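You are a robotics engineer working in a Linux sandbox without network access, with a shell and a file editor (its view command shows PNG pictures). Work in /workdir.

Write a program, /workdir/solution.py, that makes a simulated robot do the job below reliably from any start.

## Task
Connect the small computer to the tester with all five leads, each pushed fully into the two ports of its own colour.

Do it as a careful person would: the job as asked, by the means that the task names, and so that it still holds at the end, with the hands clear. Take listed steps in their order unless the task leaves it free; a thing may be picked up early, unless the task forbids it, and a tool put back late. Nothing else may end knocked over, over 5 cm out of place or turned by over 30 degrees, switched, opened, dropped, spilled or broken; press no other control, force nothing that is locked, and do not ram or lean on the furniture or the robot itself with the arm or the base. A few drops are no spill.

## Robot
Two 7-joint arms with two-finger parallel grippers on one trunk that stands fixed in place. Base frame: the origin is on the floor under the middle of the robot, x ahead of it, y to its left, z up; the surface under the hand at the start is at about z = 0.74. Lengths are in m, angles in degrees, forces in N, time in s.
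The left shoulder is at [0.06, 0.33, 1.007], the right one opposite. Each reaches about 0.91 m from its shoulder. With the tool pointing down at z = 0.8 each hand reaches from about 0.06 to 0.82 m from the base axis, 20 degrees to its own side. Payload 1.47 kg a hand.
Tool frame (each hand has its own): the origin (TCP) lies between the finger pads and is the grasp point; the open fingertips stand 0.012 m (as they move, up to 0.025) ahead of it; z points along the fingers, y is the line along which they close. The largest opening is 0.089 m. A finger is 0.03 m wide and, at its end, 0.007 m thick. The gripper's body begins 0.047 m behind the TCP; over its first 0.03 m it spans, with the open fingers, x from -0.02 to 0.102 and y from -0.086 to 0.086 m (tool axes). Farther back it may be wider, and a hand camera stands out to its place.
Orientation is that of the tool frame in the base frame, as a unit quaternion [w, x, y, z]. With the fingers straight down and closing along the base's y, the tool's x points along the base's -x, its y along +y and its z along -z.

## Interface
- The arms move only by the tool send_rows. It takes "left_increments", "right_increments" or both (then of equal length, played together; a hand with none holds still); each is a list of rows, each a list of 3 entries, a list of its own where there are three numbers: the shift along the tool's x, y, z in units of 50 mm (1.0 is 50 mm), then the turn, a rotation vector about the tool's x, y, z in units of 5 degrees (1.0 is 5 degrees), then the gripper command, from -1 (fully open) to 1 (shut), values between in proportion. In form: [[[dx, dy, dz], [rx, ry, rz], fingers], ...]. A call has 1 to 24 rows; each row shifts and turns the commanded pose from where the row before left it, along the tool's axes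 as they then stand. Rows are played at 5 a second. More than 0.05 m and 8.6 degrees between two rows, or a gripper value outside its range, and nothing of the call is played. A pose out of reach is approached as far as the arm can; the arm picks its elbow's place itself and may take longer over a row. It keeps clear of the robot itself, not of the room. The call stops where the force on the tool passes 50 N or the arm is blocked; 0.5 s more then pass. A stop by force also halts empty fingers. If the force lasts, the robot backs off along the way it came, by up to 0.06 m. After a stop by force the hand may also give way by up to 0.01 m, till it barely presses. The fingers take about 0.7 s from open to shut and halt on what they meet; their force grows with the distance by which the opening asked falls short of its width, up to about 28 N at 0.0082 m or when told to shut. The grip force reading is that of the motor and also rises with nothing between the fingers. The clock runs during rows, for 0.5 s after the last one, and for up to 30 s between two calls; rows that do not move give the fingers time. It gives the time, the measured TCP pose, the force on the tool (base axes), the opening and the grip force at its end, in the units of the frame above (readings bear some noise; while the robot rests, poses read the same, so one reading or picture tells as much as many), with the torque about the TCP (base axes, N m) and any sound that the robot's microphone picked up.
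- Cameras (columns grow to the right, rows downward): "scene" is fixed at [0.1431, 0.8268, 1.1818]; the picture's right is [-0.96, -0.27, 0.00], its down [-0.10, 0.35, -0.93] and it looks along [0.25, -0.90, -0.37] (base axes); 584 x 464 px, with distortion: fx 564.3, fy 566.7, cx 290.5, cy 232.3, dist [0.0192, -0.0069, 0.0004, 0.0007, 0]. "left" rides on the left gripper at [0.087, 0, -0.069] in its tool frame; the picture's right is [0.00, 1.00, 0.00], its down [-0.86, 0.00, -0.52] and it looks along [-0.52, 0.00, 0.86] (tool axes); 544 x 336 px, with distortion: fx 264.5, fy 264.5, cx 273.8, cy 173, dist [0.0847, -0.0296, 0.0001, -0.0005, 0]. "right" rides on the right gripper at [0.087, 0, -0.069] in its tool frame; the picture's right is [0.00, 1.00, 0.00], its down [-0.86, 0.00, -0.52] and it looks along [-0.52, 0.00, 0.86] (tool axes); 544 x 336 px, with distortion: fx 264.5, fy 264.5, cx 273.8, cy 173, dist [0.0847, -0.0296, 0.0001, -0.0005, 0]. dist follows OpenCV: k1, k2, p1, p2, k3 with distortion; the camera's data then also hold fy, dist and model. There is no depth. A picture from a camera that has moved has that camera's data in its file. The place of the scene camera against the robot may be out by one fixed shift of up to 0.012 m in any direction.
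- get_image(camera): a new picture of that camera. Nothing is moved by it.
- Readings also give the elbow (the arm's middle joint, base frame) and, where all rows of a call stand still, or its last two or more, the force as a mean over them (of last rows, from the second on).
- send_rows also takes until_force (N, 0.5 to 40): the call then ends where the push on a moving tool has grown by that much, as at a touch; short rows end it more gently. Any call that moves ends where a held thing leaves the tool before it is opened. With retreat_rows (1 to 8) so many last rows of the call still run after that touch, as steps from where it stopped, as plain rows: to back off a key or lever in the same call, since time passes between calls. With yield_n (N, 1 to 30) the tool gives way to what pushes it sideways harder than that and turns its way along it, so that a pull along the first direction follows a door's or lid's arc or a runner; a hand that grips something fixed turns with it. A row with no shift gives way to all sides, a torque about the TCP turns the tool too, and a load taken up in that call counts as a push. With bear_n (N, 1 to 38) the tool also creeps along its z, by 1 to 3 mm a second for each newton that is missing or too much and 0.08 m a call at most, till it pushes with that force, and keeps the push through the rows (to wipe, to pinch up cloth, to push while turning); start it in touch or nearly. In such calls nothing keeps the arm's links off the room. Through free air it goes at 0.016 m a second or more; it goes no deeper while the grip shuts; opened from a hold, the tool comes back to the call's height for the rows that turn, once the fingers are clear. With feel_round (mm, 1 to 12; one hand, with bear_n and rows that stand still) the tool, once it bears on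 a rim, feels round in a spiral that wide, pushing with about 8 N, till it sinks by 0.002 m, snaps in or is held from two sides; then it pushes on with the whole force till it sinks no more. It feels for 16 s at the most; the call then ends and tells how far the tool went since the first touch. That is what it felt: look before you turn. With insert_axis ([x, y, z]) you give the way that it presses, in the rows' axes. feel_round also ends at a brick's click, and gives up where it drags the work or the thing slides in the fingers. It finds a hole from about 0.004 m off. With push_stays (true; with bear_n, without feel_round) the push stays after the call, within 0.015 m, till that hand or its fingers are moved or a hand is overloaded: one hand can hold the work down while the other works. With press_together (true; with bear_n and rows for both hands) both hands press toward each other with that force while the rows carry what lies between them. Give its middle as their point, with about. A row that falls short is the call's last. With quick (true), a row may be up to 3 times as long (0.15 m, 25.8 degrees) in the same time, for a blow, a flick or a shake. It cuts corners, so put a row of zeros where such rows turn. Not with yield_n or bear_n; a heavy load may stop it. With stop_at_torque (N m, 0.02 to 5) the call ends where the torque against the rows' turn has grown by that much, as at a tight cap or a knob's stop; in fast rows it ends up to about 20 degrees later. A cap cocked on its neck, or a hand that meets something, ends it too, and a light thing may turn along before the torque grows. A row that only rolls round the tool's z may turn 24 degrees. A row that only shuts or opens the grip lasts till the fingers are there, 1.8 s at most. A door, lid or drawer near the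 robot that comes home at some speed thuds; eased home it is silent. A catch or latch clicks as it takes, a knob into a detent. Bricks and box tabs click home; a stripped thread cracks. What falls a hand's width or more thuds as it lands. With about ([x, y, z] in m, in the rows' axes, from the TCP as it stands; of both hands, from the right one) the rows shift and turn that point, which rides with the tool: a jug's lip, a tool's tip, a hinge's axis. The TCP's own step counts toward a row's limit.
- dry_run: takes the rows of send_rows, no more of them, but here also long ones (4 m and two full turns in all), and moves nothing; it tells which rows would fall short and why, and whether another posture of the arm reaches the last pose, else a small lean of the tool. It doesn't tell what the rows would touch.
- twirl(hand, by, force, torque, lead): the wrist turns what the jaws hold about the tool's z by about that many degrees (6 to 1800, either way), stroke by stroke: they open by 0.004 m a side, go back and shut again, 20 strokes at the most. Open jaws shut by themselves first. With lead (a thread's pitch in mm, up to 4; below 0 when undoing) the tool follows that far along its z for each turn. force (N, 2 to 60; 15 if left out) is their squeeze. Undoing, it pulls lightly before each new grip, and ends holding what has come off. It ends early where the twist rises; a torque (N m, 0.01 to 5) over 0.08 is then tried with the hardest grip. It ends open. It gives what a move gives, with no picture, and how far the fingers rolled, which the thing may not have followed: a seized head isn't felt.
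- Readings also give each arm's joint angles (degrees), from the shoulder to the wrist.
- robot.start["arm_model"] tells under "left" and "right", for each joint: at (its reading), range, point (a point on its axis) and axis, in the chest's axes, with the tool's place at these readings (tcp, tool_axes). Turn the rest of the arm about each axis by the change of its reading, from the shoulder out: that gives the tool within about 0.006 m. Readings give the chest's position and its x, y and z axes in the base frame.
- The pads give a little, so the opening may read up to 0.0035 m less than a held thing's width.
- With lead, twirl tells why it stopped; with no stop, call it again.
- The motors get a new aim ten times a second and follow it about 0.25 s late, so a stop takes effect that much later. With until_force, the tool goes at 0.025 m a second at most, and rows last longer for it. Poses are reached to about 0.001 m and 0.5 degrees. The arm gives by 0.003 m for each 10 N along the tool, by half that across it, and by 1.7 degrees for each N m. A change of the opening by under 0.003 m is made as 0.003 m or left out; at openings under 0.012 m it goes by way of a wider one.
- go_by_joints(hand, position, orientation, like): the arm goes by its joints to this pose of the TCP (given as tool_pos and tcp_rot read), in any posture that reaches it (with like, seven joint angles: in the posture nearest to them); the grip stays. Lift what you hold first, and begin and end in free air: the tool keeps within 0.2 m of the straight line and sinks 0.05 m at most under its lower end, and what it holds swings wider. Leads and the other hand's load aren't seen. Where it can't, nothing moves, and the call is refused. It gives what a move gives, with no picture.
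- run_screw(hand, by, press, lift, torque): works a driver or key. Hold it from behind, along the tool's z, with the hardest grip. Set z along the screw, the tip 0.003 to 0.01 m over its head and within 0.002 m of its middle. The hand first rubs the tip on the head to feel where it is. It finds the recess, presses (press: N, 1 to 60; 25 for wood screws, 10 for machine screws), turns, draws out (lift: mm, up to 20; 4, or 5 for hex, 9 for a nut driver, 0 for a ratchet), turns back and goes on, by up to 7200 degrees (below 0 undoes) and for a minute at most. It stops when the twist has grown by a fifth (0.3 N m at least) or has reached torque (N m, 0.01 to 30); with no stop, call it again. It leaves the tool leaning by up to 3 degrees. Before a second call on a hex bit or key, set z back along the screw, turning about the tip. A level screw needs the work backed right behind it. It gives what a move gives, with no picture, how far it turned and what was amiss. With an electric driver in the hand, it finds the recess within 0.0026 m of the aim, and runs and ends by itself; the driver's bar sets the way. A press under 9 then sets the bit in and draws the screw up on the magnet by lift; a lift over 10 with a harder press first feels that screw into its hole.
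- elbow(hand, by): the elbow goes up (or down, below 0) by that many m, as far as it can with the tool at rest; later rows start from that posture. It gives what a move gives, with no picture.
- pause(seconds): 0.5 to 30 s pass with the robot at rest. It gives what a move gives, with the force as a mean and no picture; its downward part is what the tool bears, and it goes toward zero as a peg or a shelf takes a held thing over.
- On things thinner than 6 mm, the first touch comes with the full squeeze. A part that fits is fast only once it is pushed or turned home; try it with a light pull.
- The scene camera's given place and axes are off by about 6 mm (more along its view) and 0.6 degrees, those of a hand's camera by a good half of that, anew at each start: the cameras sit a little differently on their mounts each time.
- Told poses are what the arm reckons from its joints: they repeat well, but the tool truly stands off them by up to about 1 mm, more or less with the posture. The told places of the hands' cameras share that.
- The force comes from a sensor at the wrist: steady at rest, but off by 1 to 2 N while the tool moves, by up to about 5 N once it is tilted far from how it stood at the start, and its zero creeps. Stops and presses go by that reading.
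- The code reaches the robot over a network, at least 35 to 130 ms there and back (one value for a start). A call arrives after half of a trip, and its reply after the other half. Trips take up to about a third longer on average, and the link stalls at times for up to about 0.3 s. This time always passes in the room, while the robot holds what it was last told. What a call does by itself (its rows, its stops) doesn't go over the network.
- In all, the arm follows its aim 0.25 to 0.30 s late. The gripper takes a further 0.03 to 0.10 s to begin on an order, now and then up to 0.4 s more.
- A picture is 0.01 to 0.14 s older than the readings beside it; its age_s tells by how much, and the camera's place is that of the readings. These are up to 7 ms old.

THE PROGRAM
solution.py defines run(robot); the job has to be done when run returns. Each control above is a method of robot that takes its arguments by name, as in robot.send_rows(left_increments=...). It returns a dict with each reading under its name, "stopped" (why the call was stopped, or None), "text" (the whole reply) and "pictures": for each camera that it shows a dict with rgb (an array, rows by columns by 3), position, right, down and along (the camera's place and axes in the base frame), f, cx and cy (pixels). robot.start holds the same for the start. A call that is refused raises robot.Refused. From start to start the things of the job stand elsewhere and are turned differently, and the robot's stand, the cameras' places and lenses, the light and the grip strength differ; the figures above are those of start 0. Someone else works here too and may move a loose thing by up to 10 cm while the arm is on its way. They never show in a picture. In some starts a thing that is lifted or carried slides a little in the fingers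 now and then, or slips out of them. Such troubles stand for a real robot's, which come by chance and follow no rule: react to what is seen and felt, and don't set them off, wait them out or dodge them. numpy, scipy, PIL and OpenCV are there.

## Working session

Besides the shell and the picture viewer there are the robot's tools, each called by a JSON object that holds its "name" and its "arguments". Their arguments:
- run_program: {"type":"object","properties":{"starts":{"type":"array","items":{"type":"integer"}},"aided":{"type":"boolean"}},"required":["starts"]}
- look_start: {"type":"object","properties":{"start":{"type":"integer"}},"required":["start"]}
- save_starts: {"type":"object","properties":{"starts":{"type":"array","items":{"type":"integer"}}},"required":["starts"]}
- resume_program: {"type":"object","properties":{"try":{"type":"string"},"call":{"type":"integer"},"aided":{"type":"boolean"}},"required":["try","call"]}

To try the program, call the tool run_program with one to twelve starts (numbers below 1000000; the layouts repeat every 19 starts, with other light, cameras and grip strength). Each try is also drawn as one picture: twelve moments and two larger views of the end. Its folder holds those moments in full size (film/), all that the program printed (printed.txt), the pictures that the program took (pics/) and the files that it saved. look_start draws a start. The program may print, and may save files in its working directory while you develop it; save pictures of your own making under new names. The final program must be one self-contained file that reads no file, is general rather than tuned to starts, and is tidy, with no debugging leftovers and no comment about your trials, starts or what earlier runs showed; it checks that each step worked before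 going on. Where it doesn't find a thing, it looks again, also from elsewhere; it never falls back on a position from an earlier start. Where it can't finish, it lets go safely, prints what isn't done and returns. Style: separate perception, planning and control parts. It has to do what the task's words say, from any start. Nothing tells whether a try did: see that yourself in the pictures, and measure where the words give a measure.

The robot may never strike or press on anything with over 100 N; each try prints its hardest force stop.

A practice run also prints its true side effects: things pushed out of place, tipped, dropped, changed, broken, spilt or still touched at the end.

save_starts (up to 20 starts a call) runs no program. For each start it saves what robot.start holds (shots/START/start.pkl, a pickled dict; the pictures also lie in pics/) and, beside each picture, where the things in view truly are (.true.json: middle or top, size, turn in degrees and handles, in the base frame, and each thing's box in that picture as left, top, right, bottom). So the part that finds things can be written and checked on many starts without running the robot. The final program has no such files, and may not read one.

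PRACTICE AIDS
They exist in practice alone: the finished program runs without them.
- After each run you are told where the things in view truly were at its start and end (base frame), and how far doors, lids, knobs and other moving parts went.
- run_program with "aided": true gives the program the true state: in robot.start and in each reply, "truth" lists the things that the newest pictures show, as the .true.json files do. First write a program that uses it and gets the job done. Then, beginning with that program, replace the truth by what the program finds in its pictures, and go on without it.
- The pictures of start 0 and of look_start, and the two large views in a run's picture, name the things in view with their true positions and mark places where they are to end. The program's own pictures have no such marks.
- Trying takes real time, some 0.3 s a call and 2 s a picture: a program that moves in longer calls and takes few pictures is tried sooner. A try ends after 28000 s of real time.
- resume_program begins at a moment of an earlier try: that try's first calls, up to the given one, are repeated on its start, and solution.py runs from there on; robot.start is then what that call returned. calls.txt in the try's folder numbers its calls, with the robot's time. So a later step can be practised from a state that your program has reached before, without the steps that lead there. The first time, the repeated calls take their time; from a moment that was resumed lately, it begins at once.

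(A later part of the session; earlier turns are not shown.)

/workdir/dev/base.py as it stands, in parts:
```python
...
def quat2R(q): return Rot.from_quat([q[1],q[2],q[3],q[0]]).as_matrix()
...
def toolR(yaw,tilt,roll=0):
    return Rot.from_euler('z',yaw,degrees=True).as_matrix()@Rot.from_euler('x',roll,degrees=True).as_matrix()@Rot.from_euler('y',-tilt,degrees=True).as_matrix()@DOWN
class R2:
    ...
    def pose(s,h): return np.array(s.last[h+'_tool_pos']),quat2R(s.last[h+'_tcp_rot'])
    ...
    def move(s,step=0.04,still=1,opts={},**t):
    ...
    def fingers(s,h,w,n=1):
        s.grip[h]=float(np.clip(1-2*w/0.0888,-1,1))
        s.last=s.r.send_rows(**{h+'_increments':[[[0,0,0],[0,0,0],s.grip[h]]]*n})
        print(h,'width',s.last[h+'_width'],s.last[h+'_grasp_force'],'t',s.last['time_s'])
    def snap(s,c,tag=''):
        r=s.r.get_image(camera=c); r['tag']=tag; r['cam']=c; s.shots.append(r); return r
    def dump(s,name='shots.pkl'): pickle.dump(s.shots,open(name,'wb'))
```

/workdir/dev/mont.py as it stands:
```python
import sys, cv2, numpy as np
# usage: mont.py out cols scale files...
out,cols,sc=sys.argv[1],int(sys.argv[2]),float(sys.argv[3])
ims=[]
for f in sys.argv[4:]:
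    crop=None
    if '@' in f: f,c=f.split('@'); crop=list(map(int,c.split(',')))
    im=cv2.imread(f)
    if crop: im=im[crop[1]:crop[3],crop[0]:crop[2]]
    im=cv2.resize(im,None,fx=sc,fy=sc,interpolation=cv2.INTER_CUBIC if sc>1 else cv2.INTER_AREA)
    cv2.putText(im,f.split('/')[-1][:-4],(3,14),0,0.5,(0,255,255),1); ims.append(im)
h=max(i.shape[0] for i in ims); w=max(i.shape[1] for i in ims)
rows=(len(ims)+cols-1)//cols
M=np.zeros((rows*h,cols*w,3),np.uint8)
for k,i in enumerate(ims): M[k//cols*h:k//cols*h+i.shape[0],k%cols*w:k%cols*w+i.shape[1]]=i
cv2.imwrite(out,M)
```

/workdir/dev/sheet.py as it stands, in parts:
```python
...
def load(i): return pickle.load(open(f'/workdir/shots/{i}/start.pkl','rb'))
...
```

View /workdir/dev/out/m.png

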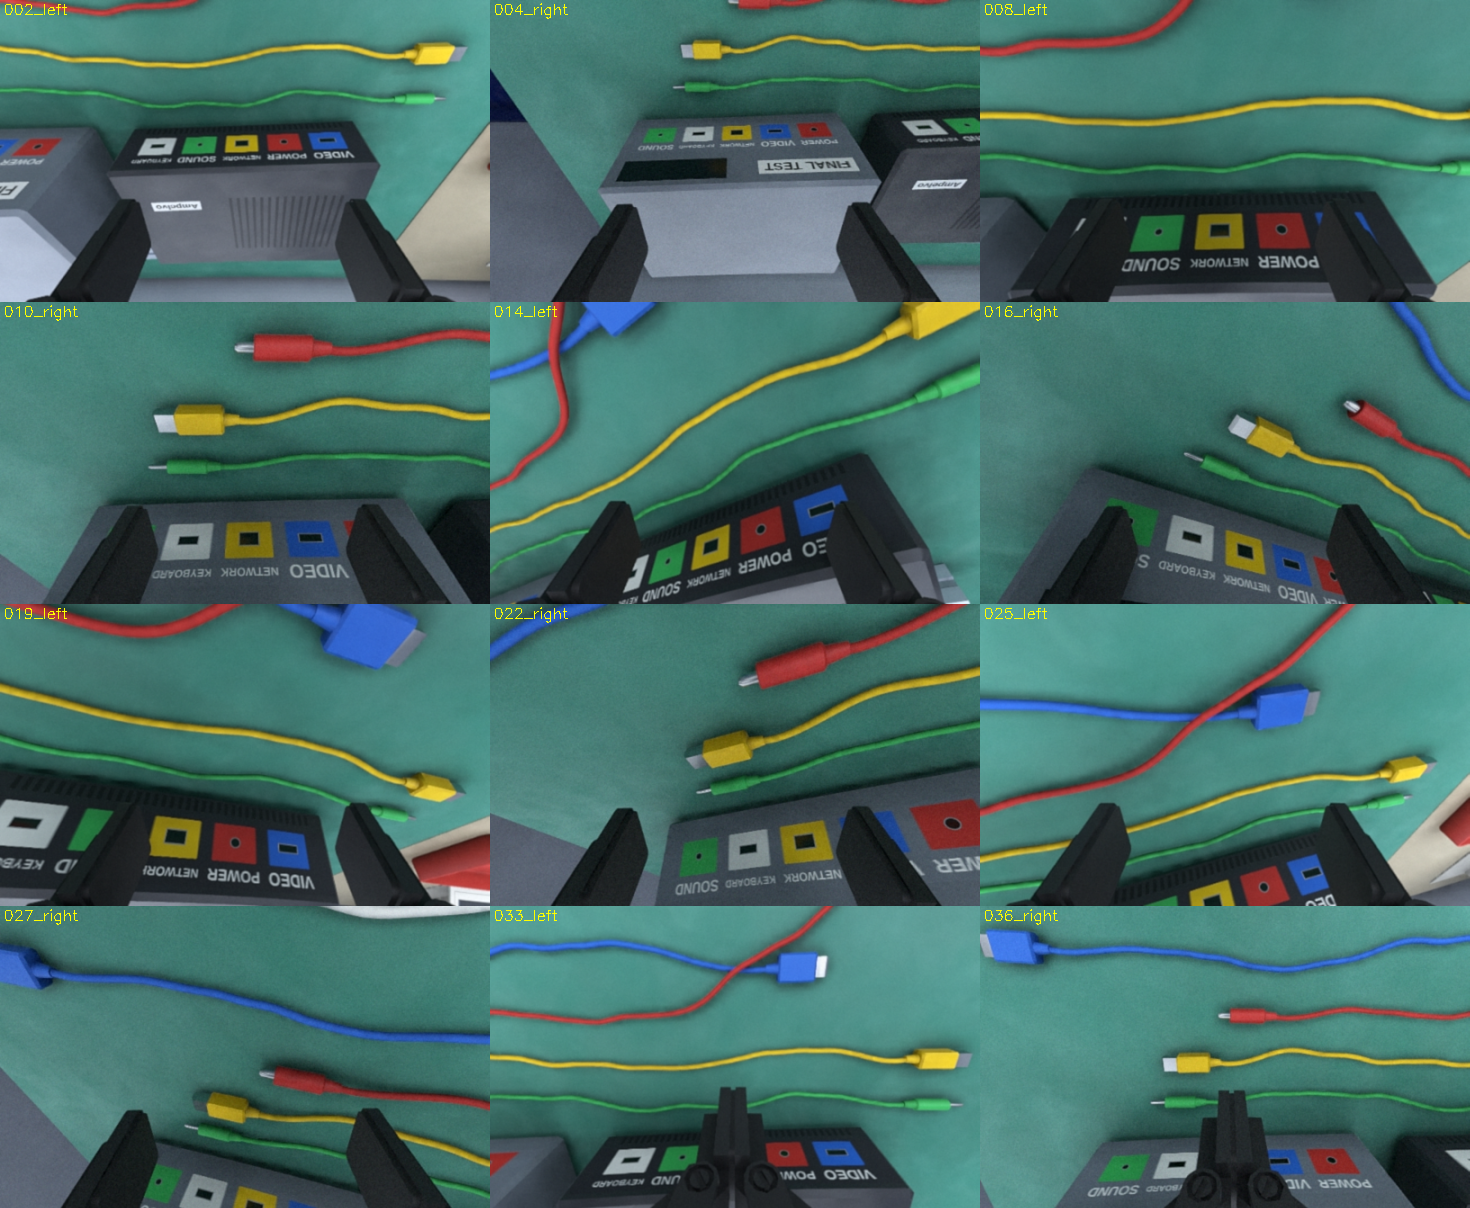

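```bash
cd /workdir; cat > dev/g3.py <<'E'
import pickle, numpy as np, cv2
from base import *
from scipy.optimize import least_squares
from scipy.ndimage import map_coordinates
np.set_printoptions(precision=3,suppress=True,linewidth=160)
def proj(p,P,d=np.zeros(6)):
    R=np.array([p['right'],p['down'],p['along']]).T
    u,_,v=np.linalg.svd(R); R=u@v
    c=p['position']+R@d[:3]; R=R@Rot.from_rotvec(d[3:]).as_matrix()
    q=(P-c)@R; x=q[...,0]/q[...,2]; y=q[...,1]/q[...,2]; k1,k2,p1,p2,k3=p['dist']; r=x*x+y*y
    s=1+k1*r+k2*r*r+k3*r**3
    return np.stack([p['f']*(x*s+2*p1*x*y+p2*(r+2*x*x))+p['cx'],p['fy']*(y*s+p1*(r+2*y*y)+2*p2*x*y)+p['cy']],-1)
def samp(im,uv): return np.stack([map_coordinates(im[...,c],[uv[...,1],uv[...,0]],order=1,mode='nearest') for c in range(3)],-1)
loc=[];tan=[];nrm=[];idx=[]
for i in range(5):
    for n in ((1,0),(-1,0),(0,1),(0,-1)):
        for t in np.linspace(-.8,.8,9):
            loc.append((n[0]+t*abs(n[1]),n[1]+t*abs(n[0]))); nrm.append(n); idx.append(i)
loc,nrm,idx=map(np.array,(loc,nrm,idx))
def pts(x,l):
    X,Y,Z,yaw,pitch,w,h=x
    u=np.array([-np.sin(yaw),np.cos(yaw),0])
    return np.array([X,Y,Z])+np.outer((idx-2)*pitch+l[:,0]*w/2,u)+np.outer(l[:,1]*h/2,[0,0,1])
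if __name__=='__main__':
  sh=pickle.load(open('../runs/003_start11/shots.pkl','rb'))+pickle.load(open('../runs/002_start11/shots.pkl','rb'))[2:4]
  for h,c in (('left',(0.566,0.07)),('right',(0.573,-0.219))):
    ps=[r['pictures'][h] for r in sh if r['cam']==h]
    yaw=np.radians(2); x=np.r_[c[0]-0.09*np.cos(yaw),c[1]-0.09*np.sin(yaw),0.778,yaw,0.038,0.030,0.030,np.zeros(6),0]
    for it,rng in enumerate((14,10,6,4,3,3,2)):
        obs=[]
        for p in ps:
            im=cv2.GaussianBlur(p['rgb'].astype(np.float32),(0,0),0.6)
            a=proj(p,pts(x[:7],loc),x[7:13]); t=proj(p,pts(x[:7],loc+0.01*nrm[:,::-1]),x[7:13])-a; o=proj(p,pts(x[:7],loc+0.01*nrm),x[7:13])-a
            n=np.c_[t[:,1],-t[:,0]]; n/=np.linalg.norm(n,axis=1)[:,None]; n*=np.sign((n*o).sum(1))[:,None]
            s=np.arange(-rng-2,rng+2.01,.25); pr=samp(im,a[:,None]+s[None,:,None]*n[:,None]).max(-1)
            g=pr[:,:-4]-pr[:,4:]; k=np.clip(g.argmax(1),1,g.shape[1]-2); r=np.arange(len(k))
            off=s[2:-2][k]+.25*.5*(g[r,k-1]-g[r,k+1])/(g[r,k-1]-2*g[r,k]+g[r,k+1]-1e-6)
            ok=(g[r,k]>8)&(abs(off)<rng)&(a[:,0]>5)&(a[:,0]<538)&(a[:,1]<330)
            obs.append((ok,a+off[:,None]*n,n))
        def res(x): return np.concatenate([((proj(p,pts(x[:7],loc),x[7:13])-m)*n).sum(1)[ok]+x[13] for p,(ok,m,n) in zip(ps,obs)]+[x[7:10]/0.01,x[10:13]/0.02,x[13:]])
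        x=least_squares(res,x,loss='cauchy',f_scale=rng/6,x_scale=np.r_[[.001]*13,1]).x
    print(h,'centre',x[:3]*1000,'yaw',np.degrees(x[3]),'pitch,w,h',x[4:7]*1000,'cam',x[7:10]*1000,np.degrees(x[10:13]),x[13])
    for p,(ok,m,n) in zip(ps,obs):
        r=((proj(p,pts(x[:7],loc),x[7:13])-m)*n).sum(1)+x[13]
        print(ok.sum(),np.median(abs(r[ok])).round(2),[np.median(r[ok&(nrm==q).all(1)]).round(2).item() for q in ((1,0),(-1,0),(0,1),(0,-1))])
    pickle.dump(x,open(f'out/cal11_{h}.pkl','wb'))
    # rectified panel
    p=ps[-1]; uu,vv=np.meshgrid(np.linspace(.1,-.1,1400),np.linspace(.02,-.02,280))
    u=np.array([-np.sin(x[3]),np.cos(x[3]),0]); P=x[:3]+uu[...,None]*u+vv[...,None]*np.array([0,0,1.])
    cv2.imwrite(f'out/rect_{h}.png',samp(p['rgb'].astype(np.float32),proj(p,P,x[7:13]))[...,::-1])
E
cd dev; python3 g3.py; python3 mont.py out/m.png 1 1 out/rect_left.png out/rect_right.png
```

```text
left centre [476.807  66.676 779.736] yaw 2.3728482862946176 pitch,w,h [42.944 32.647 26.886] cam [1.819 1.947 2.818] [-0.055  0.054 -0.121] 0.15639122547842998
180 0.14 [0.06, -0.07, -0.02, 0.09]
128 0.23 [0.07, -0.14, 0.31, -0.19]
155 0.13 [0.0, 0.02, -0.08, -0.08]
145 0.13 [0.07, -0.04, -0.04, 0.07]
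73 0.11 [-0.08, 0.11, -0.06, 0.05]
121 0.14 [-0.05, 0.13, 0.08, 0.07]
180 0.14 [-0.1, -0.01, -0.07, 0.08]
right centre [ 482.774 -220.826  779.65 ] yaw 1.9320052046640461 pitch,w,h [43.016 32.434 26.667] cam [-2.37  -0.277  5.368] [-0.407  0.016  0.289] 0.2635860484850147
179 0.24 [0.12, -0.08, -0.03, 0.11]
116 0.26 [-0.1, 0.18, 0.19, 0.08]
151 0.23 [-0.01, 0.02, -0.06, 0.03]
146 0.24 [-0.03, 0.07, 0.06, 0.11]
64 0.19 [0.15, 0.15, -0.01, -0.11]
127 0.23 [-0.08, -0.2, -0.01, -0.17]
179 0.27 [0.04, -0.02, -0.07, -0.15][ WARN:0@0.779] global loadsave.cpp:1063 imwrite_ Unsupported depth image for selected encoder is fallbacked to CV_8U.
```

View /workdir/dev/out/m.png

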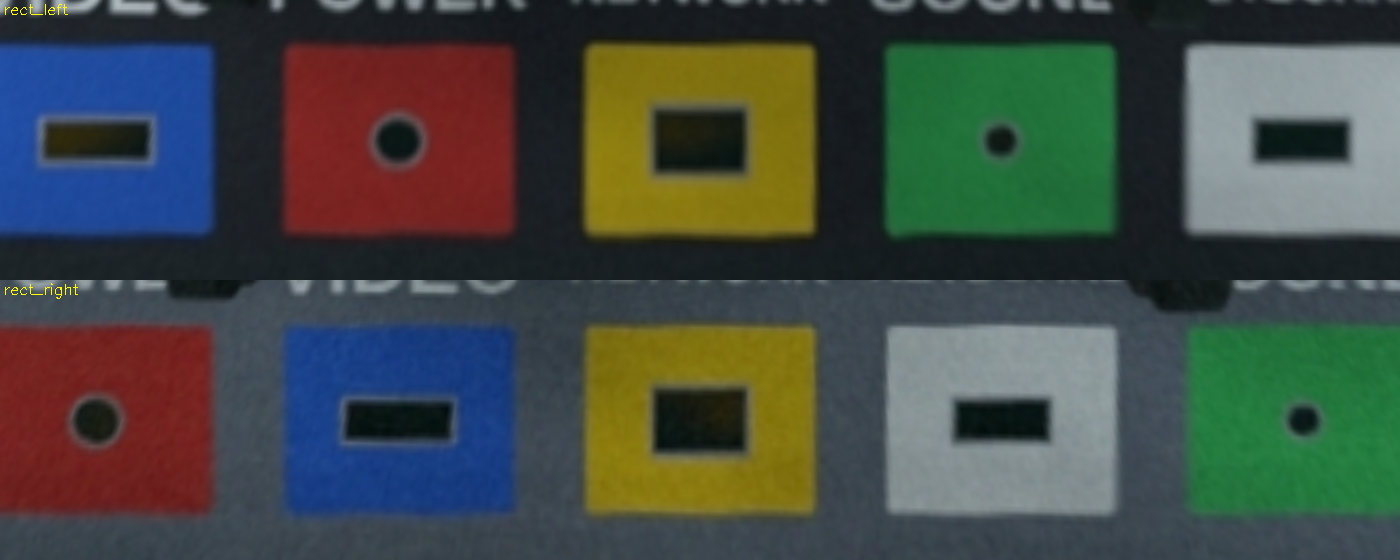

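```bash
cd /workdir; cat > dev/e3.py <<'E'
def run(robot):
    b=R2(robot)
    def show(r,h,tag):
        print(tag,'t',r['time_s'],r[h+'_tool_pos'],'F',r[h+'_force'],'T',r[h+'_torque'],'w',r[h+'_width'],r[h+'_grasp_force'],r['stopped'],[l for l in r['text'].split('\n') if not l.startswith(('left','right','chest','time','stopped'))])
    def plugs(r,name): print([(t['centre'],t['yaw'],t['tilt']) for t in r['truth'] if t['name'].startswith(name) and 'plug' in t['name']])
    # top views of plugs
    b.move(left=([0.33,0.15,0.84],toolR(0,-28)),right=([0.34,-0.37,0.84],toolR(0,-28)),still=2); b.snap('left'); b.snap('right')
    b.move(left=([0.27,0.17,0.82],toolR(0,-20)),right=([0.40,-0.24,0.82],toolR(0,-20)),still=2); b.snap('left'); b.snap('right')
    b.move(right=([0.33,-0.25,0.95],toolR(0,0)))
    h='left'; tilt=10
    for name,c,yaw,w,port,L in (('yellow',(0.402,0.242,0.7465),90,0.014,0,0.041),):
        d=np.array([np.cos(np.radians(yaw)),np.sin(np.radians(yaw)),0]); R=toolR(yaw,tilt); c=np.array(c)
        p=c-d*0.012; p[2]=0.7687
        b.move(left=(p+[0,0,0.06],R),still=2); b.fingers(h,w+0.014); b.snap(h)
        b.move(left=(p,R),step=0.02,still=2); b.snap(h)
        b.fingers(h,0); r=b.snap(h); plugs(r,name)
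        tipoff=R.T@(c+d*L/2-p)
        b.move(left=(p+[0,0,0.06],R),step=0.02,still=2); r=b.snap(h); plugs(r,name)
        py=np.radians(2.37); n=np.array([np.cos(py),np.sin(py),0]); u=np.array([-n[1],n[0],0])
        P=np.array([0.4768,0.0667,0.7798])+u*0.043*port; R=toolR(2.37,tilt)
        b.move(left=(P-n*0.04-R@tipoff+[0,0,0.03],R),step=0.02,still=2)
        b.move(left=(P-n*0.04-R@tipoff,R),step=0.02,still=2); r=b.snap(h); plugs(r,name); show(b.last,h,'pre')
        b.move(left=(P-n*0.003-R@tipoff,R),step=0.02,still=2); r=b.snap(h); plugs(r,name); show(b.last,h,'near')
        ax=R.T@n
        for k in range(18):
            b.last=robot.send_rows(left_increments=[[list(ax*0.001/0.05),[0,0,0],1]]+[[[0,0,0],[0,0,0],1]]*2); show(b.last,h,k)
            if np.linalg.norm(b.last[h+'_force'])>25: break
        r=b.snap(h); plugs(r,name)
        b.fingers(h,w+0.01); show(b.last,h,'open')
        p,R=b.pose(h); b.move(left=(p-n*0.01+[0,0,0.05],R),step=0.02); r=b.snap(h); plugs(r,name)
        b.move(left=([0.40,0.07,0.95],toolR(0,0))); b.snap(h); b.snap('scene')
    b.dump()
E
cat dev/base.py dev/e3.py > solution.py
```

```text
(no output)
```

{"name": "run_program", "arguments": {"starts": [11], "aided": true}}

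```text
start 11: the program ran to its end; ended at 48 s after 46 calls; force stops 0; side effects: none; picture: runs/004_start11/film.png
truly, at the start (base frame, m): white keyboard lead middle [0.269, -0.126, 0.742]; white keyboard plug middle [0.241, 0.131, 0.745], turned 14.0 degrees; blue video lead middle [0.321, -0.126, 0.742]; blue video plug middle [0.328, 0.12, 0.745], turned 1.0 degrees; blue video plug middle [0.317, -0.374, 0.745], turned 178.0 degrees; red power lead middle [0.328, 0.041, 0.744]; red power plug middle [0.25, 0.284, 0.746], turned 13.0 degrees; red power plug middle [0.365, -0.21, 0.746], turned 178.0 degrees; yellow network lead middle [0.403, -0.008, 0.743]; yellow network plug middle [0.402, 0.242, 0.747], turned 0.0 degrees; yellow network plug middle [0.405, -0.257, 0.747], turned -180.0 degrees; green sound lead middle [0.445, -0.01, 0.742]; green sound plug middle [0.447, 0.252, 0.745], turned 0.0 degrees; green sound plug middle [0.445, -0.272, 0.745], turned 180.0 degrees; tester middle [0.573, -0.219, 0.8], turned -88.0 degrees; small computer middle [0.566, 0.07, 0.779], turned -88.0 degrees
truly, at the end (base frame, m): white keyboard lead middle [0.269, -0.126, 0.742]; white keyboard plug middle [0.241, 0.131, 0.745], turned 14.0 degrees; white keyboard plug middle [0.274, -0.386, 0.745], turned -180.0 degrees; blue video lead middle [0.321, -0.126, 0.742]; blue video plug middle [0.328, 0.12, 0.745], turned 1.0 degrees; blue video plug middle [0.317, -0.374, 0.745], turned 178.0 degrees; red power lead middle [0.327, 0.04, 0.744]; red power plug middle [0.25, 0.284, 0.746], turned 13.0 degrees; red power plug middle [0.365, -0.21, 0.746], turned 178.0 degrees; yellow network lead middle [0.358, -0.038, 0.751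]; yellow network plug middle [0.464, 0.067, 0.78], turned -89.0 degrees; yellow network plug middle [0.405, -0.254, 0.747], turned 177.0 degrees; green sound lead middle [0.445, -0.01, 0.742]; green sound plug middle [0.447, 0.252, 0.745], turned 0.0 degrees; green sound plug middle [0.445, -0.272, 0.745], turned 180.0 degrees; small computer middle [0.566, 0.07, 0.779], turned -88.0 degrees
0.1, -0.3] [18.6, 11.7, 16.8, 136.2, -22.4, 26.0, -123.2]
[([0.453, 0.066, 0.78], -87.0, 90), ([0.405, -0.253, 0.747], 175.0, 90)]
near t 22.3 [0.4415, 0.0658, 0.8016] F [0.0, 0.1, -0.3] T [-0.01, -0.02, -0.01] w 0.0145 28.0 None []
0 t 23.6 [0.4429, 0.0653, 0.8026] F [0.0, 0.1, -0.4] T [-0.01, -0.01, -0.01] w 0.0145 28.5 None []
1 t 24.8 [0.4443, 0.0649, 0.8024] F [0.1, 0.3, -0.2] T [-0.04, 0.0, -0.01] w 0.0145 27.7 None []
2 t 26.0 [0.445, 0.0657, 0.8024] F [0.0, 0.0, -0.3] T [0.0, -0.02, 0.0] w 0.0145 27.8 None []
3 t 27.2 [0.4457, 0.0655, 0.8016] F [-0.3, -0.3, -0.7] T [0.02, 0.01, 0.0] w 0.0145 28.2 None []
4 t 28.4 [0.4461, 0.0658, 0.8016] F [-1.7, -0.9, -0.1] T [0.02, 0.03, -0.01] w 0.0145 28.0 None []
5 t 29.6 [0.4471, 0.0653, 0.8018] F [-3.6, 0.4, 1.0] T [0.01, 0.03, 0.02] w 0.0145 27.6 None []
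6 t 30.8 [0.4476, 0.0654, 0.8018] F [-4.6, 0.0, 1.3] T [-0.01, 0.04, 0.0] w 0.0145 28.1 None []
7 t 32.0 [0.4476, 0.0654, 0.8016] F [-5.1, 0.0, 1.5] T [0.0, 0.04, 0.0] w 0.0145 28.6 None []
8 t 33.2 [0.4501, 0.0655, 0.8018] F [-3.4, -0.1, 1.4] T [0.0, 0.02, 0.01] w 0.0145 28.1 None []
9 t 34.4 [0.4504, 0.0655, 0.8019] F [-5.1, -0.1, 1.9] T [0.0, 0.04, 0.01] w 0.0145 28.1 None []
10 t 35.6 [0.4505, 0.0655, 0.8019] F [-5.4, -0.1, 1.9] T [0.0, 0.04, 0.0] w 0.0145 28.5 None []
11 t 36.8 [0.4509, 0.0655, 0.8018] F [-7.4, 0.6, 2.8] T [0.05, 0.07, 0.03] w 0.0145 27.6 None []
12 t 38.0 [0.451, 0.0655, 0.8018] F [-8.3, 0.8, 3.1] T [0.05, 0.08, 0.04] w 0.0145 28.3 None []
13 t 39.2 [0.4517, 0.0655, 0.802] F [-9.8, 0.1, 3.6] T [0.05, 0.11, 0.03] w 0.0145 28.1 None []
14 t 40.4 [0.4522, 0.0655, 0.802] F [-12.1, 1.0, 4.4] T [0.06, 0.11, 0.05] w 0.0145 28.0 None []
15 t 41.6 [0.4522, 0.0655, 0.8016] F [-12.7, 1.1, 4.7] T [0.06, 0.13, 0.06] w 0.0145 27.7 None []
16 t 42.8 [0.4526, 0.0656, 0.8016] F [-13.7, 0.5, 4.8] T [0.05, 0.15, 0.05] w 0.0145 28.2 None []
17 t 44.0 [0.4531, 0.0655, 0.8022] F [-15.3, 1.8, 5.7] T [0.07, 0.13, 0.08] w 0.0145 27.8 None []
[([0.464, 0.066, 0.78], -88.0, 90), ([0.405, -0.253, 0.747], 176.0, 90)]
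left width 0.0244 0.0 t 45.5
open t 45.5 [0.4532, 0.0656, 0.8024] F [-0.2, -0.3, -0.3] T [0.03, -0.03, 0.0] w 0.0244 0.0 None []
left t 46.9 err mm [ 6.2  0.4 -0.3] deg [-0.44 -0.24 -0.15] F [-0.1, -0.3, -0.5] [16.1, 5.7, 19.8, 133.6, -14.4, 33.9, -130.8]
[([0.464, 0.067, 0.78], -89.0, 91), ([0.405, -0.254, 0.747], 177.0, 90)]
left t 48.3 err mm [-0.3 -0.4 -0.9] deg [-0.11 -0.23  0.34] F [-0.2, 0.0, -0.3] [16.3, -7.3, 20.5, 127.6, 2.9, 59.2, -144.6]
```

```bash
cd /workdir; head -22 runs/004_start11/printed.txt | cut -c1-220; P=runs/004_start11/pics; python3 dev/mont.py dev/out/m.png 3 0.92 $(ls $P/*.png | grep -v 000_ | grep -v scene)
```

```text
left t 2.4 err mm [-0.6 -0.4  0.1] deg [ 0.06 -0.12 -0.25] F [0.2, 0.0, -0.2] [25.0, 3.8, 1.0, 134.5, 12.6, 67.7, -161.6]
right t 2.4 err mm [-1.  -0.2  0. ] deg [-0.11  0.24  0.03] F [-0.2, 0.2, 0.1] [84.0, -30.7, -87.2, 138.4, -28.9, 77.3, -159.6]
left t 4.3 err mm [0.5 0.6 0.2] deg [-0.09  0.17  0.13] F [0.1, 0.0, -0.2] [26.7, -10.7, 3.2, 154.0, 13.0, 55.0, -159.3]
right t 4.3 err mm [0.7 0.3 0.5] deg [ 0.07 -0.19 -0.25] F [-0.1, 0.1, 0.0] [115.3, -31.6, -100.3, 132.8, -27.3, 64.9, -144.2]
right t 6.0 err mm [-0.1 -0.2  0.1] deg [ 0.11 -0.11  0.23] F [-0.2, 0.3, 0.2] [67.5, -52.3, -42.0, 150.5, -33.1, 75.8, -132.5]
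left t 9.8 err mm [-0.7 -0.4  0.5] deg [ 0.14  0.09 -0.07] F [0.1, 0.1, -0.1] [9.4, -5.3, 11.3, 147.7, -12.6, 41.8, -59.7]
left width 0.0277 0.1 t 11.0
left t 12.9 err mm [-0.1  0.3 -0.2] deg [-0.02 -0.07 -0.09] F [0.3, -0.3, 0.0] [8.6, 5.3, 10.5, 149.0, -20.7, 30.8, -52.7]
left width 0.0145 28.5 t 13.9
[([0.402, 0.242, 0.747], 0.0, 90), ([0.405, -0.257, 0.747], -180.0, 90)]
left t 15.8 err mm [ 0.3 -0.5  0.4] deg [-0.02 -0.07 -0.09] F [0.1, -0.3, -0.3] [9.2, -5.2, 11.5, 147.7, -12.6, 41.6, -59.8]
[([0.402, 0.241, 0.807], 0.0, 90), ([0.405, -0.253, 0.747], 179.0, 90)]
left t 19.4 err mm [-0.2  0.2 -0.6] deg [-0.09 -0.33  0.04] F [0.0, 0.1, -0.4] [19.9, 2.4, 19.4, 141.7, -15.6, 29.1, -125.2]
left t 20.8 err mm [-0.7 -0.1 -0.1] deg [0.12 0.48 0.06] F [-0.1, 0.1, -0.2] [20.0, 7.5, 18.5, 141.6, -20.5, 25.6, -121.2]
[([0.415, 0.064, 0.78], -87.0, 90), ([0.405, -0.253, 0.747], 176.0, 90)]
pre t 20.8 [0.4037, 0.0636, 0.8019] F [-0.1, 0.1, -0.2] T [-0.01, -0.02, 0.0] w 0.0145 27.6 None []
left t 22.3 err mm [ 0.2  0.6 -0.4] deg [ 0.15 -0.32 -0.06] F [0.0, 0.1, -0.3] [18.6, 11.7, 16.8, 136.2, -22.4, 26.0, -123.2]
[([0.453, 0.066, 0.78], -87.0, 90), ([0.405, -0.253, 0.747], 175.0, 90)]
near t 22.3 [0.4415, 0.0658, 0.8016] F [0.0, 0.1, -0.3] T [-0.01, -0.02, -0.01] w 0.0145 28.0 None []
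0 t 23.6 [0.4429, 0.0653, 0.8026] F [0.0, 0.1, -0.4] T [-0.01, -0.01, -0.01] w 0.0145 28.5 None []
1 t 24.8 [0.4443, 0.0649, 0.8024] F [0.1, 0.3, -0.2] T [-0.04, 0.0, -0.01] w 0.0145 27.7 None []
2 t 26.0 [0.445, 0.0657, 0.8024] F [0.0, 0.0, -0.3] T [0.0, -0.02, 0.0] w 0.0145 27.8 None []
```

View /workdir/dev/out/m.png

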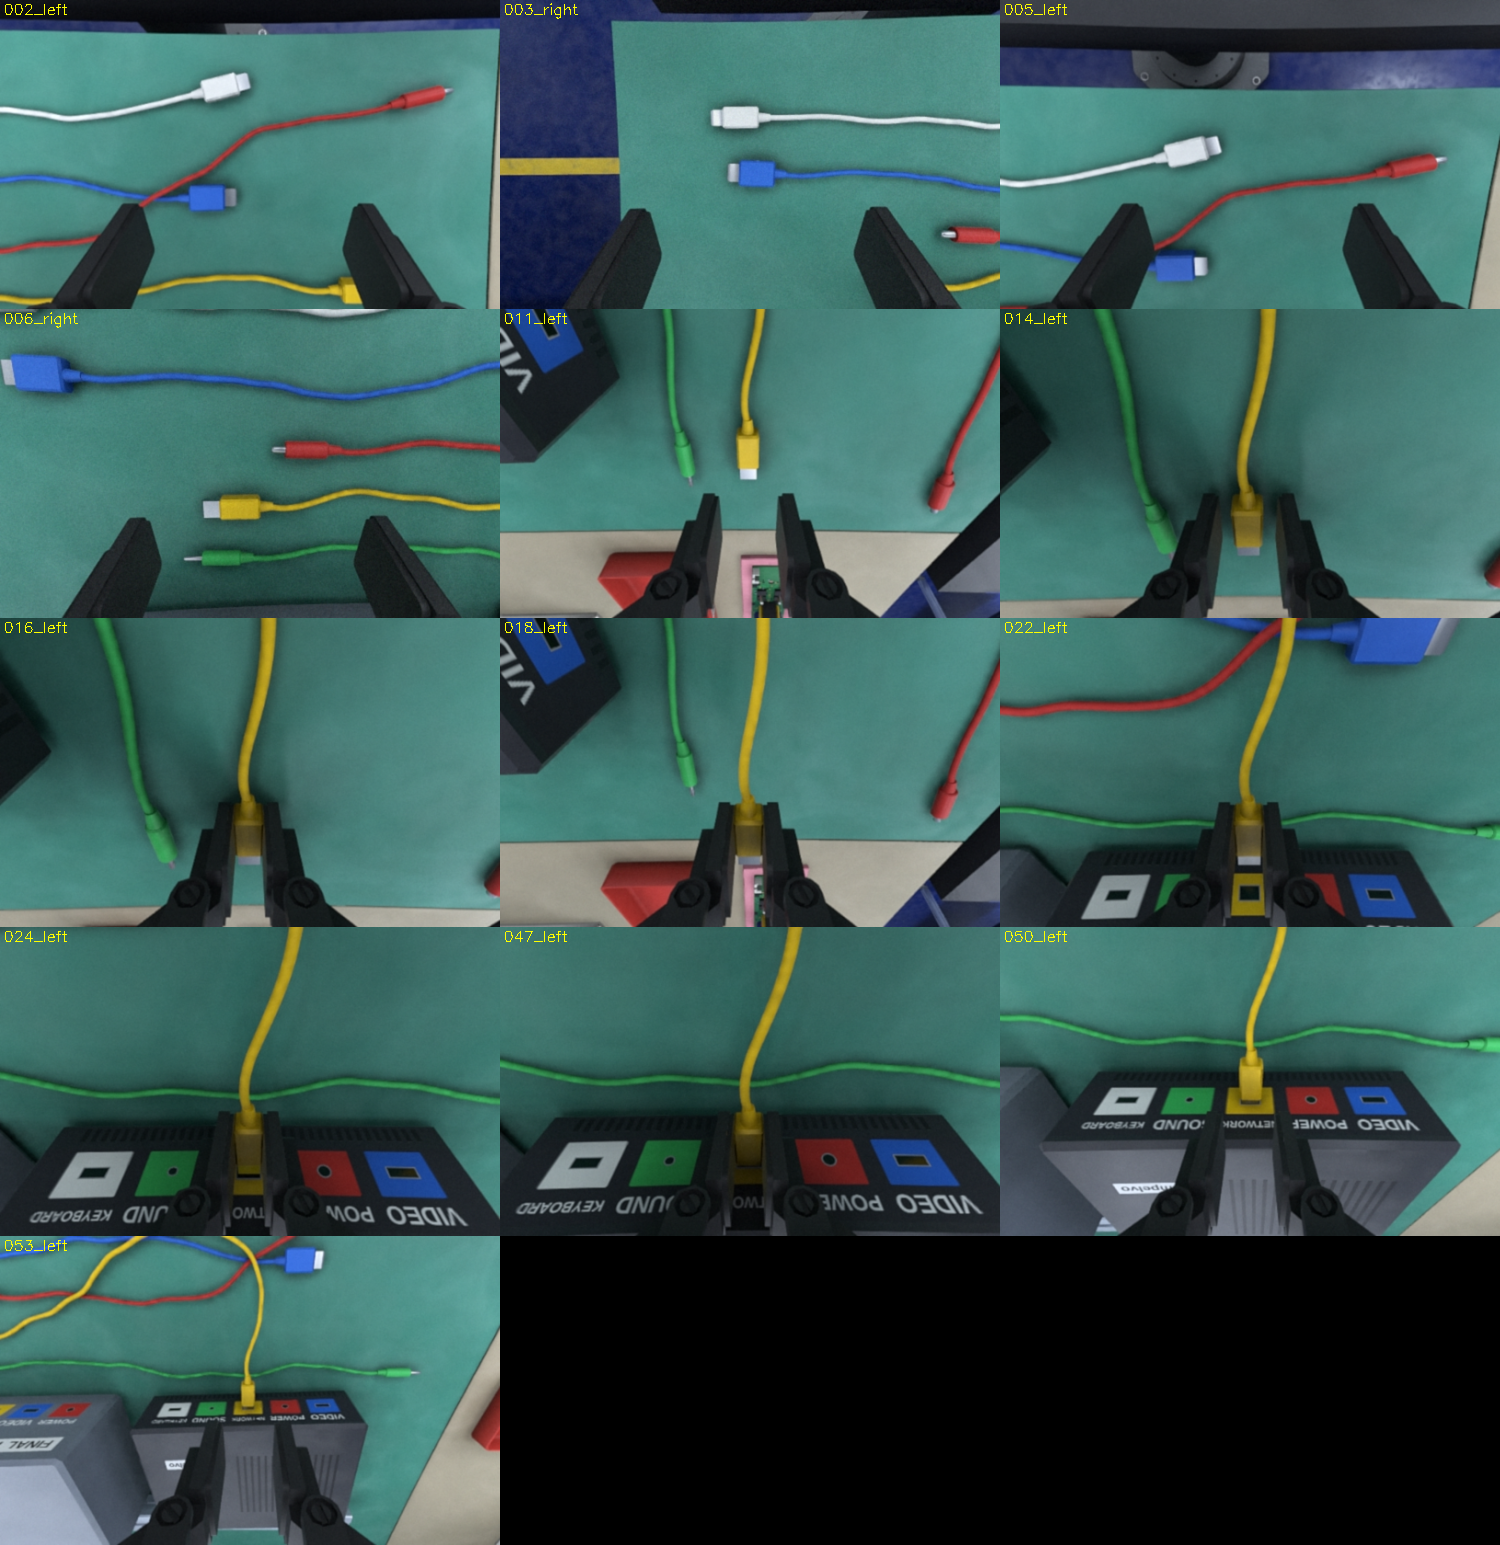

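```bash
cd /workdir; sed -n 36,44p runs/004_start11/calls.txt; cat > dev/g4.py <<'E'
from g3 import *
sh=pickle.load(open('../runs/004_start11/shots.pkl','rb'))
cal={h:pickle.load(open(f'out/cal11_{h}.pkl','rb')) for h in ('left','right')}
def rect(r,c,yaw,z):
    h=r['cam']; p=r['pictures'][h]; d=np.array([np.cos(np.radians(yaw+90)),np.sin(np.radians(yaw+90)),0]); u=np.array([-d[1],d[0],0])
    a,b=np.meshgrid(np.arange(-360,260)*1e-4,np.arange(-120,120)*1e-4)
    im=samp(p['rgb'].astype(np.float32),proj(p,np.array([c[0],c[1],z])+a[...,None]*d+b[...,None]*u,cal[h][7:13])).astype(np.uint8).copy()
    for k in range(-35,26):
        cv2.line(im,(360+k*10,0),(360+k*10,240 if k==0 else 20 if k%5==0 else 8),(255,255,255),1)
        if k%5==0: cv2.putText(im,str(k),(350+k*10,34),0,.4,(255,255,0))
    for k in range(-12,12): cv2.line(im,(0,120+k*10),(20 if k%5==0 else 8,120+k*10),(255,255,255),1)
    return im
ims=[rect(sh[1],(0.274,-0.386),180,0.7475),rect(sh[2],(0.241,0.131),14,0.7475),rect(sh[1],(0.317,-0.374),178,0.748),rect(sh[0],(0.328,0.12),1,0.748),rect(sh[3],(0.365,-0.21),178,0.746),rect(sh[2],(0.25,0.284),13,0.746),rect(sh[3],(0.405,-0.257),180,0.75),rect(sh[3],(0.445,-0.272),180,0.745)]
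cv2.imwrite('out/m.png',np.vstack([np.hstack(ims[i:i+2]) for i in range(0,8,2)])[...,::-1])
E
cd dev; python3 g4.py; cd ..
cat > dev/e4.py <<'E'
def run(robot):
    b=R2(robot); h='left'; b.grip[h]=1
    def show(r,h,tag):
        print(tag,'t',r['time_s'],r[h+'_tool_pos'],'F',r[h+'_force'],'T',r[h+'_torque'],'w',r[h+'_width'],r[h+'_grasp_force'],r['stopped'],[l for l in r['text'].split('\n') if not l.startswith(('left','right','chest','time','stopped'))])
    def plugs(r): print([(t['centre'],t['yaw'],t['tilt']) for t in r['truth'] if t['name'].startswith(('yellow network plug','small'))])
    py=np.radians(2.37); n=np.array([np.cos(py),np.sin(py),0]); R=toolR(2.37,10); ax=R.T@n
    show(b.last,h,'start')
    for k in range(22):
        b.last=robot.send_rows(left_increments=[[list(ax*0.001/0.05),[0,0,0],1]]+[[[0,0,0],[0,0,0],1]]*2); show(b.last,h,k)
        if k%3==0: plugs(b.snap(h))
        if np.linalg.norm(b.last[h+'_force'])>38: break
    plugs(b.snap(h))
    b.fingers(h,0.024); show(b.last,h,'open')
    p,R=b.pose(h); b.move(left=(p-n*0.02+[0,0,0.05],R),step=0.02); plugs(b.snap(h))
    b.dump()
E
cat dev/base.py dev/e4.py > solution.py
```

```text
36 40.4 s send_rows
37 41.6 s send_rows
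38 42.8 s send_rows
39 44.0 s send_rows
40 44.0 s get_image
41 45.5 s send_rows
42 46.9 s send_rows
43 46.9 s get_image
44 48.3 s send_rows
```

View /workdir/dev/out/m.png

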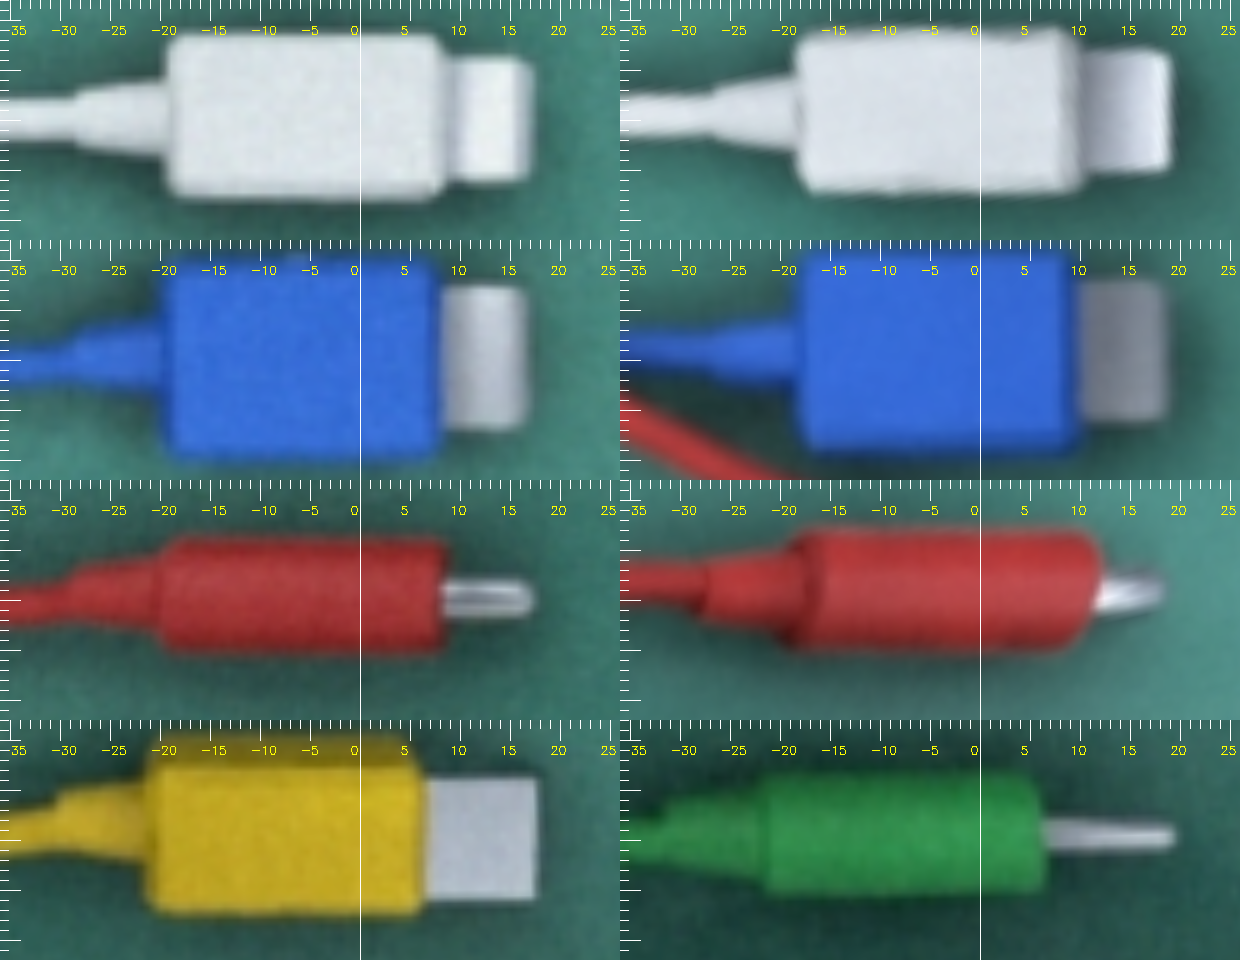

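{"name": "resume_program", "arguments": {"try": "runs/004_start11", "call": 40, "aided": true}}

```text
start 11: the program ran to its end; ended at 66 s after 24 calls; force stops 0; side effects: none; picture: runs/005_start11/film.png
truly, at the start (base frame, m): white keyboard lead middle [0.269, -0.126, 0.742]; white keyboard plug middle [0.241, 0.131, 0.745], turned 14.0 degrees; blue video lead middle [0.321, -0.126, 0.742]; blue video plug middle [0.328, 0.12, 0.745], turned 1.0 degrees; blue video plug middle [0.317, -0.374, 0.745], turned 178.0 degrees; red power lead middle [0.328, 0.041, 0.744]; red power plug middle [0.25, 0.284, 0.746], turned 13.0 degrees; red power plug middle [0.365, -0.21, 0.746], turned 178.0 degrees; yellow network lead middle [0.403, -0.008, 0.743]; yellow network plug middle [0.402, 0.242, 0.747], turned 0.0 degrees; yellow network plug middle [0.405, -0.257, 0.747], turned -180.0 degrees; green sound lead middle [0.445, -0.01, 0.742]; green sound plug middle [0.447, 0.252, 0.745], turned 0.0 degrees; green sound plug middle [0.445, -0.272, 0.745], turned 180.0 degrees; tester middle [0.573, -0.219, 0.8], turned -88.0 degrees; small computer middle [0.566, 0.07, 0.779], turned -88.0 degrees
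truly, at the end (base frame, m): white keyboard lead middle [0.269, -0.126, 0.742]; white keyboard plug middle [0.241, 0.131, 0.745], turned 14.0 degrees; white keyboard plug middle [0.274, -0.386, 0.745], turned -180.0 degrees; blue video lead middle [0.321, -0.126, 0.742]; blue video plug middle [0.328, 0.12, 0.745], turned 1.0 degrees; blue video plug middle [0.317, -0.374, 0.745], turned 178.0 degrees; red power lead middle [0.327, 0.04, 0.744]; red power plug middle [0.25, 0.284, 0.746], turned 13.0 degrees; red power plug middle [0.365, -0.21, 0.746], turned 178.0 degrees; yellow network lead middle [0.359, -0.039, 0.752]; yellow network plug middle [0.469, 0.066, 0.78], turned -88.0 degrees; yellow network plug middle [0.405, -0.254, 0.747], turned 177.0 degrees; green sound lead middle [0.445, -0.01, 0.742]; green sound plug middle [0.447, 0.252, 0.745], turned 0.0 degrees; green sound plug middle [0.445, -0.272, 0.745], turned 180.0 degrees; small computer middle [0.566, 0.071, 0.779], turned -88.0 degrees
145 27.7 None ['taken']
0 t 45.2 [0.4571, 0.0656, 0.8019] F [-10.0, 0.4, 3.5] T [0.04, 0.1, 0.04] w 0.0145 28.1 None ['heard: snap']
[([0.469, 0.066, 0.78], -88.0, 90), ([0.405, -0.253, 0.747], 177.0, 90), ([0.566, 0.07, 0.779], -88.0, 0)]
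1 t 46.5 [0.4572, 0.0656, 0.8019] F [-13.0, 0.8, 4.9] T [0.06, 0.09, 0.06] w 0.0145 28.5 None []
2 t 47.7 [0.4572, 0.0656, 0.8019] F [-12.8, 0.9, 4.8] T [0.04, 0.11, 0.06] w 0.0145 28.2 None []
3 t 48.9 [0.4573, 0.0656, 0.8019] F [-15.6, 1.8, 6.3] T [0.06, 0.12, 0.08] w 0.0145 27.5 None []
[([0.469, 0.066, 0.78], -88.0, 90), ([0.405, -0.253, 0.747], 177.0, 90), ([0.566, 0.07, 0.779], -88.0, 0)]
4 t 50.1 [0.4573, 0.0656, 0.802] F [-17.1, 1.3, 6.9] T [0.06, 0.13, 0.09] w 0.0145 27.5 None []
5 t 51.3 [0.4574, 0.0655, 0.802] F [-20.0, 2.2, 8.3] T [0.08, 0.14, 0.11] w 0.0145 27.7 None []
6 t 52.5 [0.4574, 0.0656, 0.802] F [-21.4, 1.9, 8.8] T [0.07, 0.16, 0.12] w 0.0145 27.5 None []
[([0.469, 0.066, 0.78], -88.0, 90), ([0.405, -0.253, 0.747], 177.0, 90), ([0.566, 0.07, 0.779], -88.0, 0)]
7 t 53.8 [0.4575, 0.0655, 0.802] F [-24.4, 2.9, 10.2] T [0.11, 0.19, 0.15] w 0.0145 27.6 None []
8 t 55.0 [0.4575, 0.0655, 0.802] F [-24.3, 3.0, 10.2] T [0.09, 0.2, 0.14] w 0.0145 27.9 None []
9 t 56.2 [0.4576, 0.0654, 0.8021] F [-27.4, 4.0, 11.7] T [0.13, 0.2, 0.17] w 0.0145 27.9 None []
[([0.469, 0.066, 0.78], -88.0, 89), ([0.405, -0.253, 0.747], 177.0, 90), ([0.566, 0.07, 0.779], -88.0, 0)]
10 t 57.4 [0.4576, 0.0654, 0.8021] F [-29.0, 3.8, 12.2] T [0.11, 0.2, 0.18] w 0.0145 27.9 None []
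11 t 58.6 [0.4575, 0.0656, 0.8021] F [-30.4, 3.3, 12.6] T [0.11, 0.22, 0.19] w 0.0145 27.9 None []
12 t 59.8 [0.4576, 0.0654, 0.802] F [-33.6, 4.6, 15.8] T [0.17, 0.29, 0.27] w 0.0145 28.1 None []
[([0.469, 0.066, 0.78], -88.0, 90), ([0.405, -0.253, 0.747], 177.0, 90), ([0.566, 0.07, 0.779], -88.0, 0)]
13 t 61.1 [0.4577, 0.0655, 0.802] F [-34.4, 3.7, 14.5] T [0.15, 0.28, 0.27] w 0.0145 28.4 None []
14 t 62.3 [0.4578, 0.0654, 0.802] F [-36.8, 4.5, 15.9] T [0.18, 0.34, 0.31] w 0.0145 28.1 None []
[([0.469, 0.066, 0.78], -88.0, 89), ([0.405, -0.253, 0.747], 177.0, 90), ([0.566, 0.07, 0.779], -88.0, 0)]
left width 0.0244 0.2 t 64.2
open t 64.2 [0.4577, 0.0655, 0.8022] F [-0.7, -0.3, -0.3] T [-0.01, -0.04, 0.0] w 0.0244 0.2 None []
left t 65.6 err mm [15.9  1.8 -1.4] deg [-0.69 -1.62  0.39] F [-0.3, -0.2, -0.4] [15.9, 6.2, 19.7, 133.2, -15.4, 33.7, -130.0]
[([0.469, 0.066, 0.78], -88.0, 90), ([0.405, -0.254, 0.747], 177.0, 90), ([0.566, 0.071, 0.779], -88.0, 0)]
```

```bash
cd /workdir; cat > dev/e5.py <<'E'
def run(robot):
    b=R2(robot)
    import io, contextlib
    def mv(**k):
        with contextlib.redirect_stdout(io.StringIO()): r=b.move(**k)
        if r['stopped']: print('STOP',r['stopped'])
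        return r
    def show(r,h,tag,P,n):
        tip=np.array(r[h+'_tool_pos'])+quat2R(r[h+'_tcp_rot'])@tipoff-P
        print(tag,'t',r['time_s'],'tip',np.round(tip*1000,1),'F',r[h+'_force'],'w',r[h+'_width'],r['stopped'],[l for l in r['text'].split('\n') if not l.startswith(('left','right','chest','time','stopped'))])
    def plugs(r,name): print([(t['centre'],t['yaw'],t['tilt']) for t in r['truth'] if t['name'].startswith(name) and 'plug' in t['name'] and t['centre'][2]>.76])
    tilt=10
    for h,name,c,yaw,w,port,L,tl in (('left','green',(0.447,0.252,0.745),90,0.011,-1,0.042,0.014),('right','red',(0.365,-0.21,0.746),-92,0.012,2,0.038,0.010),('right','blue',(0.317,-0.374,0.745),-92,0.020,1,0.037,0.009),('left','white',(0.241,0.131,0.7445),104,0.016,-2,0.037,0.009)):
        d=np.array([np.cos(np.radians(yaw)),np.sin(np.radians(yaw)),0]); R=toolR(yaw,tilt); c=np.array(c)
        p=c+d*(L/2-tl-0.0245); p[2]=0.7688
        mv(**{h:(p+[0,0,0.12],R)}); b.fingers(h,w+0.008)
        mv(**{h:(p+[0,0,0.04],R)},still=2)
        mv(**{h:(p,R)},step=0.01,still=2)
        b.fingers(h,0); b.snap(h)
        pm,Rm=b.pose(h); tipoff=Rm.T@(c+d*L/2-pm); tipoff[1]=0
        mv(**{h:(p+[0,0,0.07],R)},step=0.02)
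        pyaw,P=(2.37,np.array([0.4768,0.0667,0.7798])) if h=='left' else (1.93,np.array([0.4828,-0.2208,0.7797]))
        py=np.radians(pyaw); n=np.array([np.cos(py),np.sin(py),0]); u=np.array([-n[1],n[0],0]); P=P+u*0.043*port; R=toolR(pyaw,tilt)
        mv(**{h:(P-n*0.04-R@tipoff+[0,0,0.03],R)},step=0.02)
        mv(**{h:(P-n*0.03-R@tipoff,R)},step=0.02,still=2); plugs(b.snap(h),name)
        for dy,dz,pitch,feel in ((0,0,0,0),(1.2,0,0,0),(0,2,0,0),(0,2,0,4),(2.5,-1.5,0,4),(0,0,7,4)):
            R=toolR(pyaw,tilt+pitch); T=P-n*0.003+u*dy/1000+[0,0,dz/1000]-R@tipoff
            mv(**{h:(T-n*0.004,R)},step=0.01,still=1); mv(**{h:(T,R)},step=0.01,still=2); show(b.last,h,f'--{name} {dy,dz,pitch,feel}',P,n)
            o=dict(bear_n=25,insert_axis=list(map(float,R.T@n)))
            if feel: o['feel_round']=feel
            try: b.last=robot.send_rows(**{h+'_increments':[[[0,0,0],[0,0,0],1]]*(4 if feel else 15)},**o)
            except robot.Refused as e: print('refused',e); continue
            show(b.last,h,'  pushed',P,n)
            if pitch: plugs(b.snap(h),name); break
            p,Rn=b.pose(h); mv(**{h:(p-n*0.03,Rn)},step=0.003,still=1); show(b.last,h,'  pulled',P,n)
        b.fingers(h,w+0.008); p,R=b.pose(h); mv(**{h:(p-n*0.02+[0,0,0.05],R)},step=0.02); plugs(b.snap(h),name)
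        mv(**{h:([0.35,0.25 if h=='left' else -0.3,0.95],toolR(0,0))})
    b.snap('scene'); b.dump()
E
cat dev/base.py dev/e5.py > solution.py
```

```text
(no output)
```

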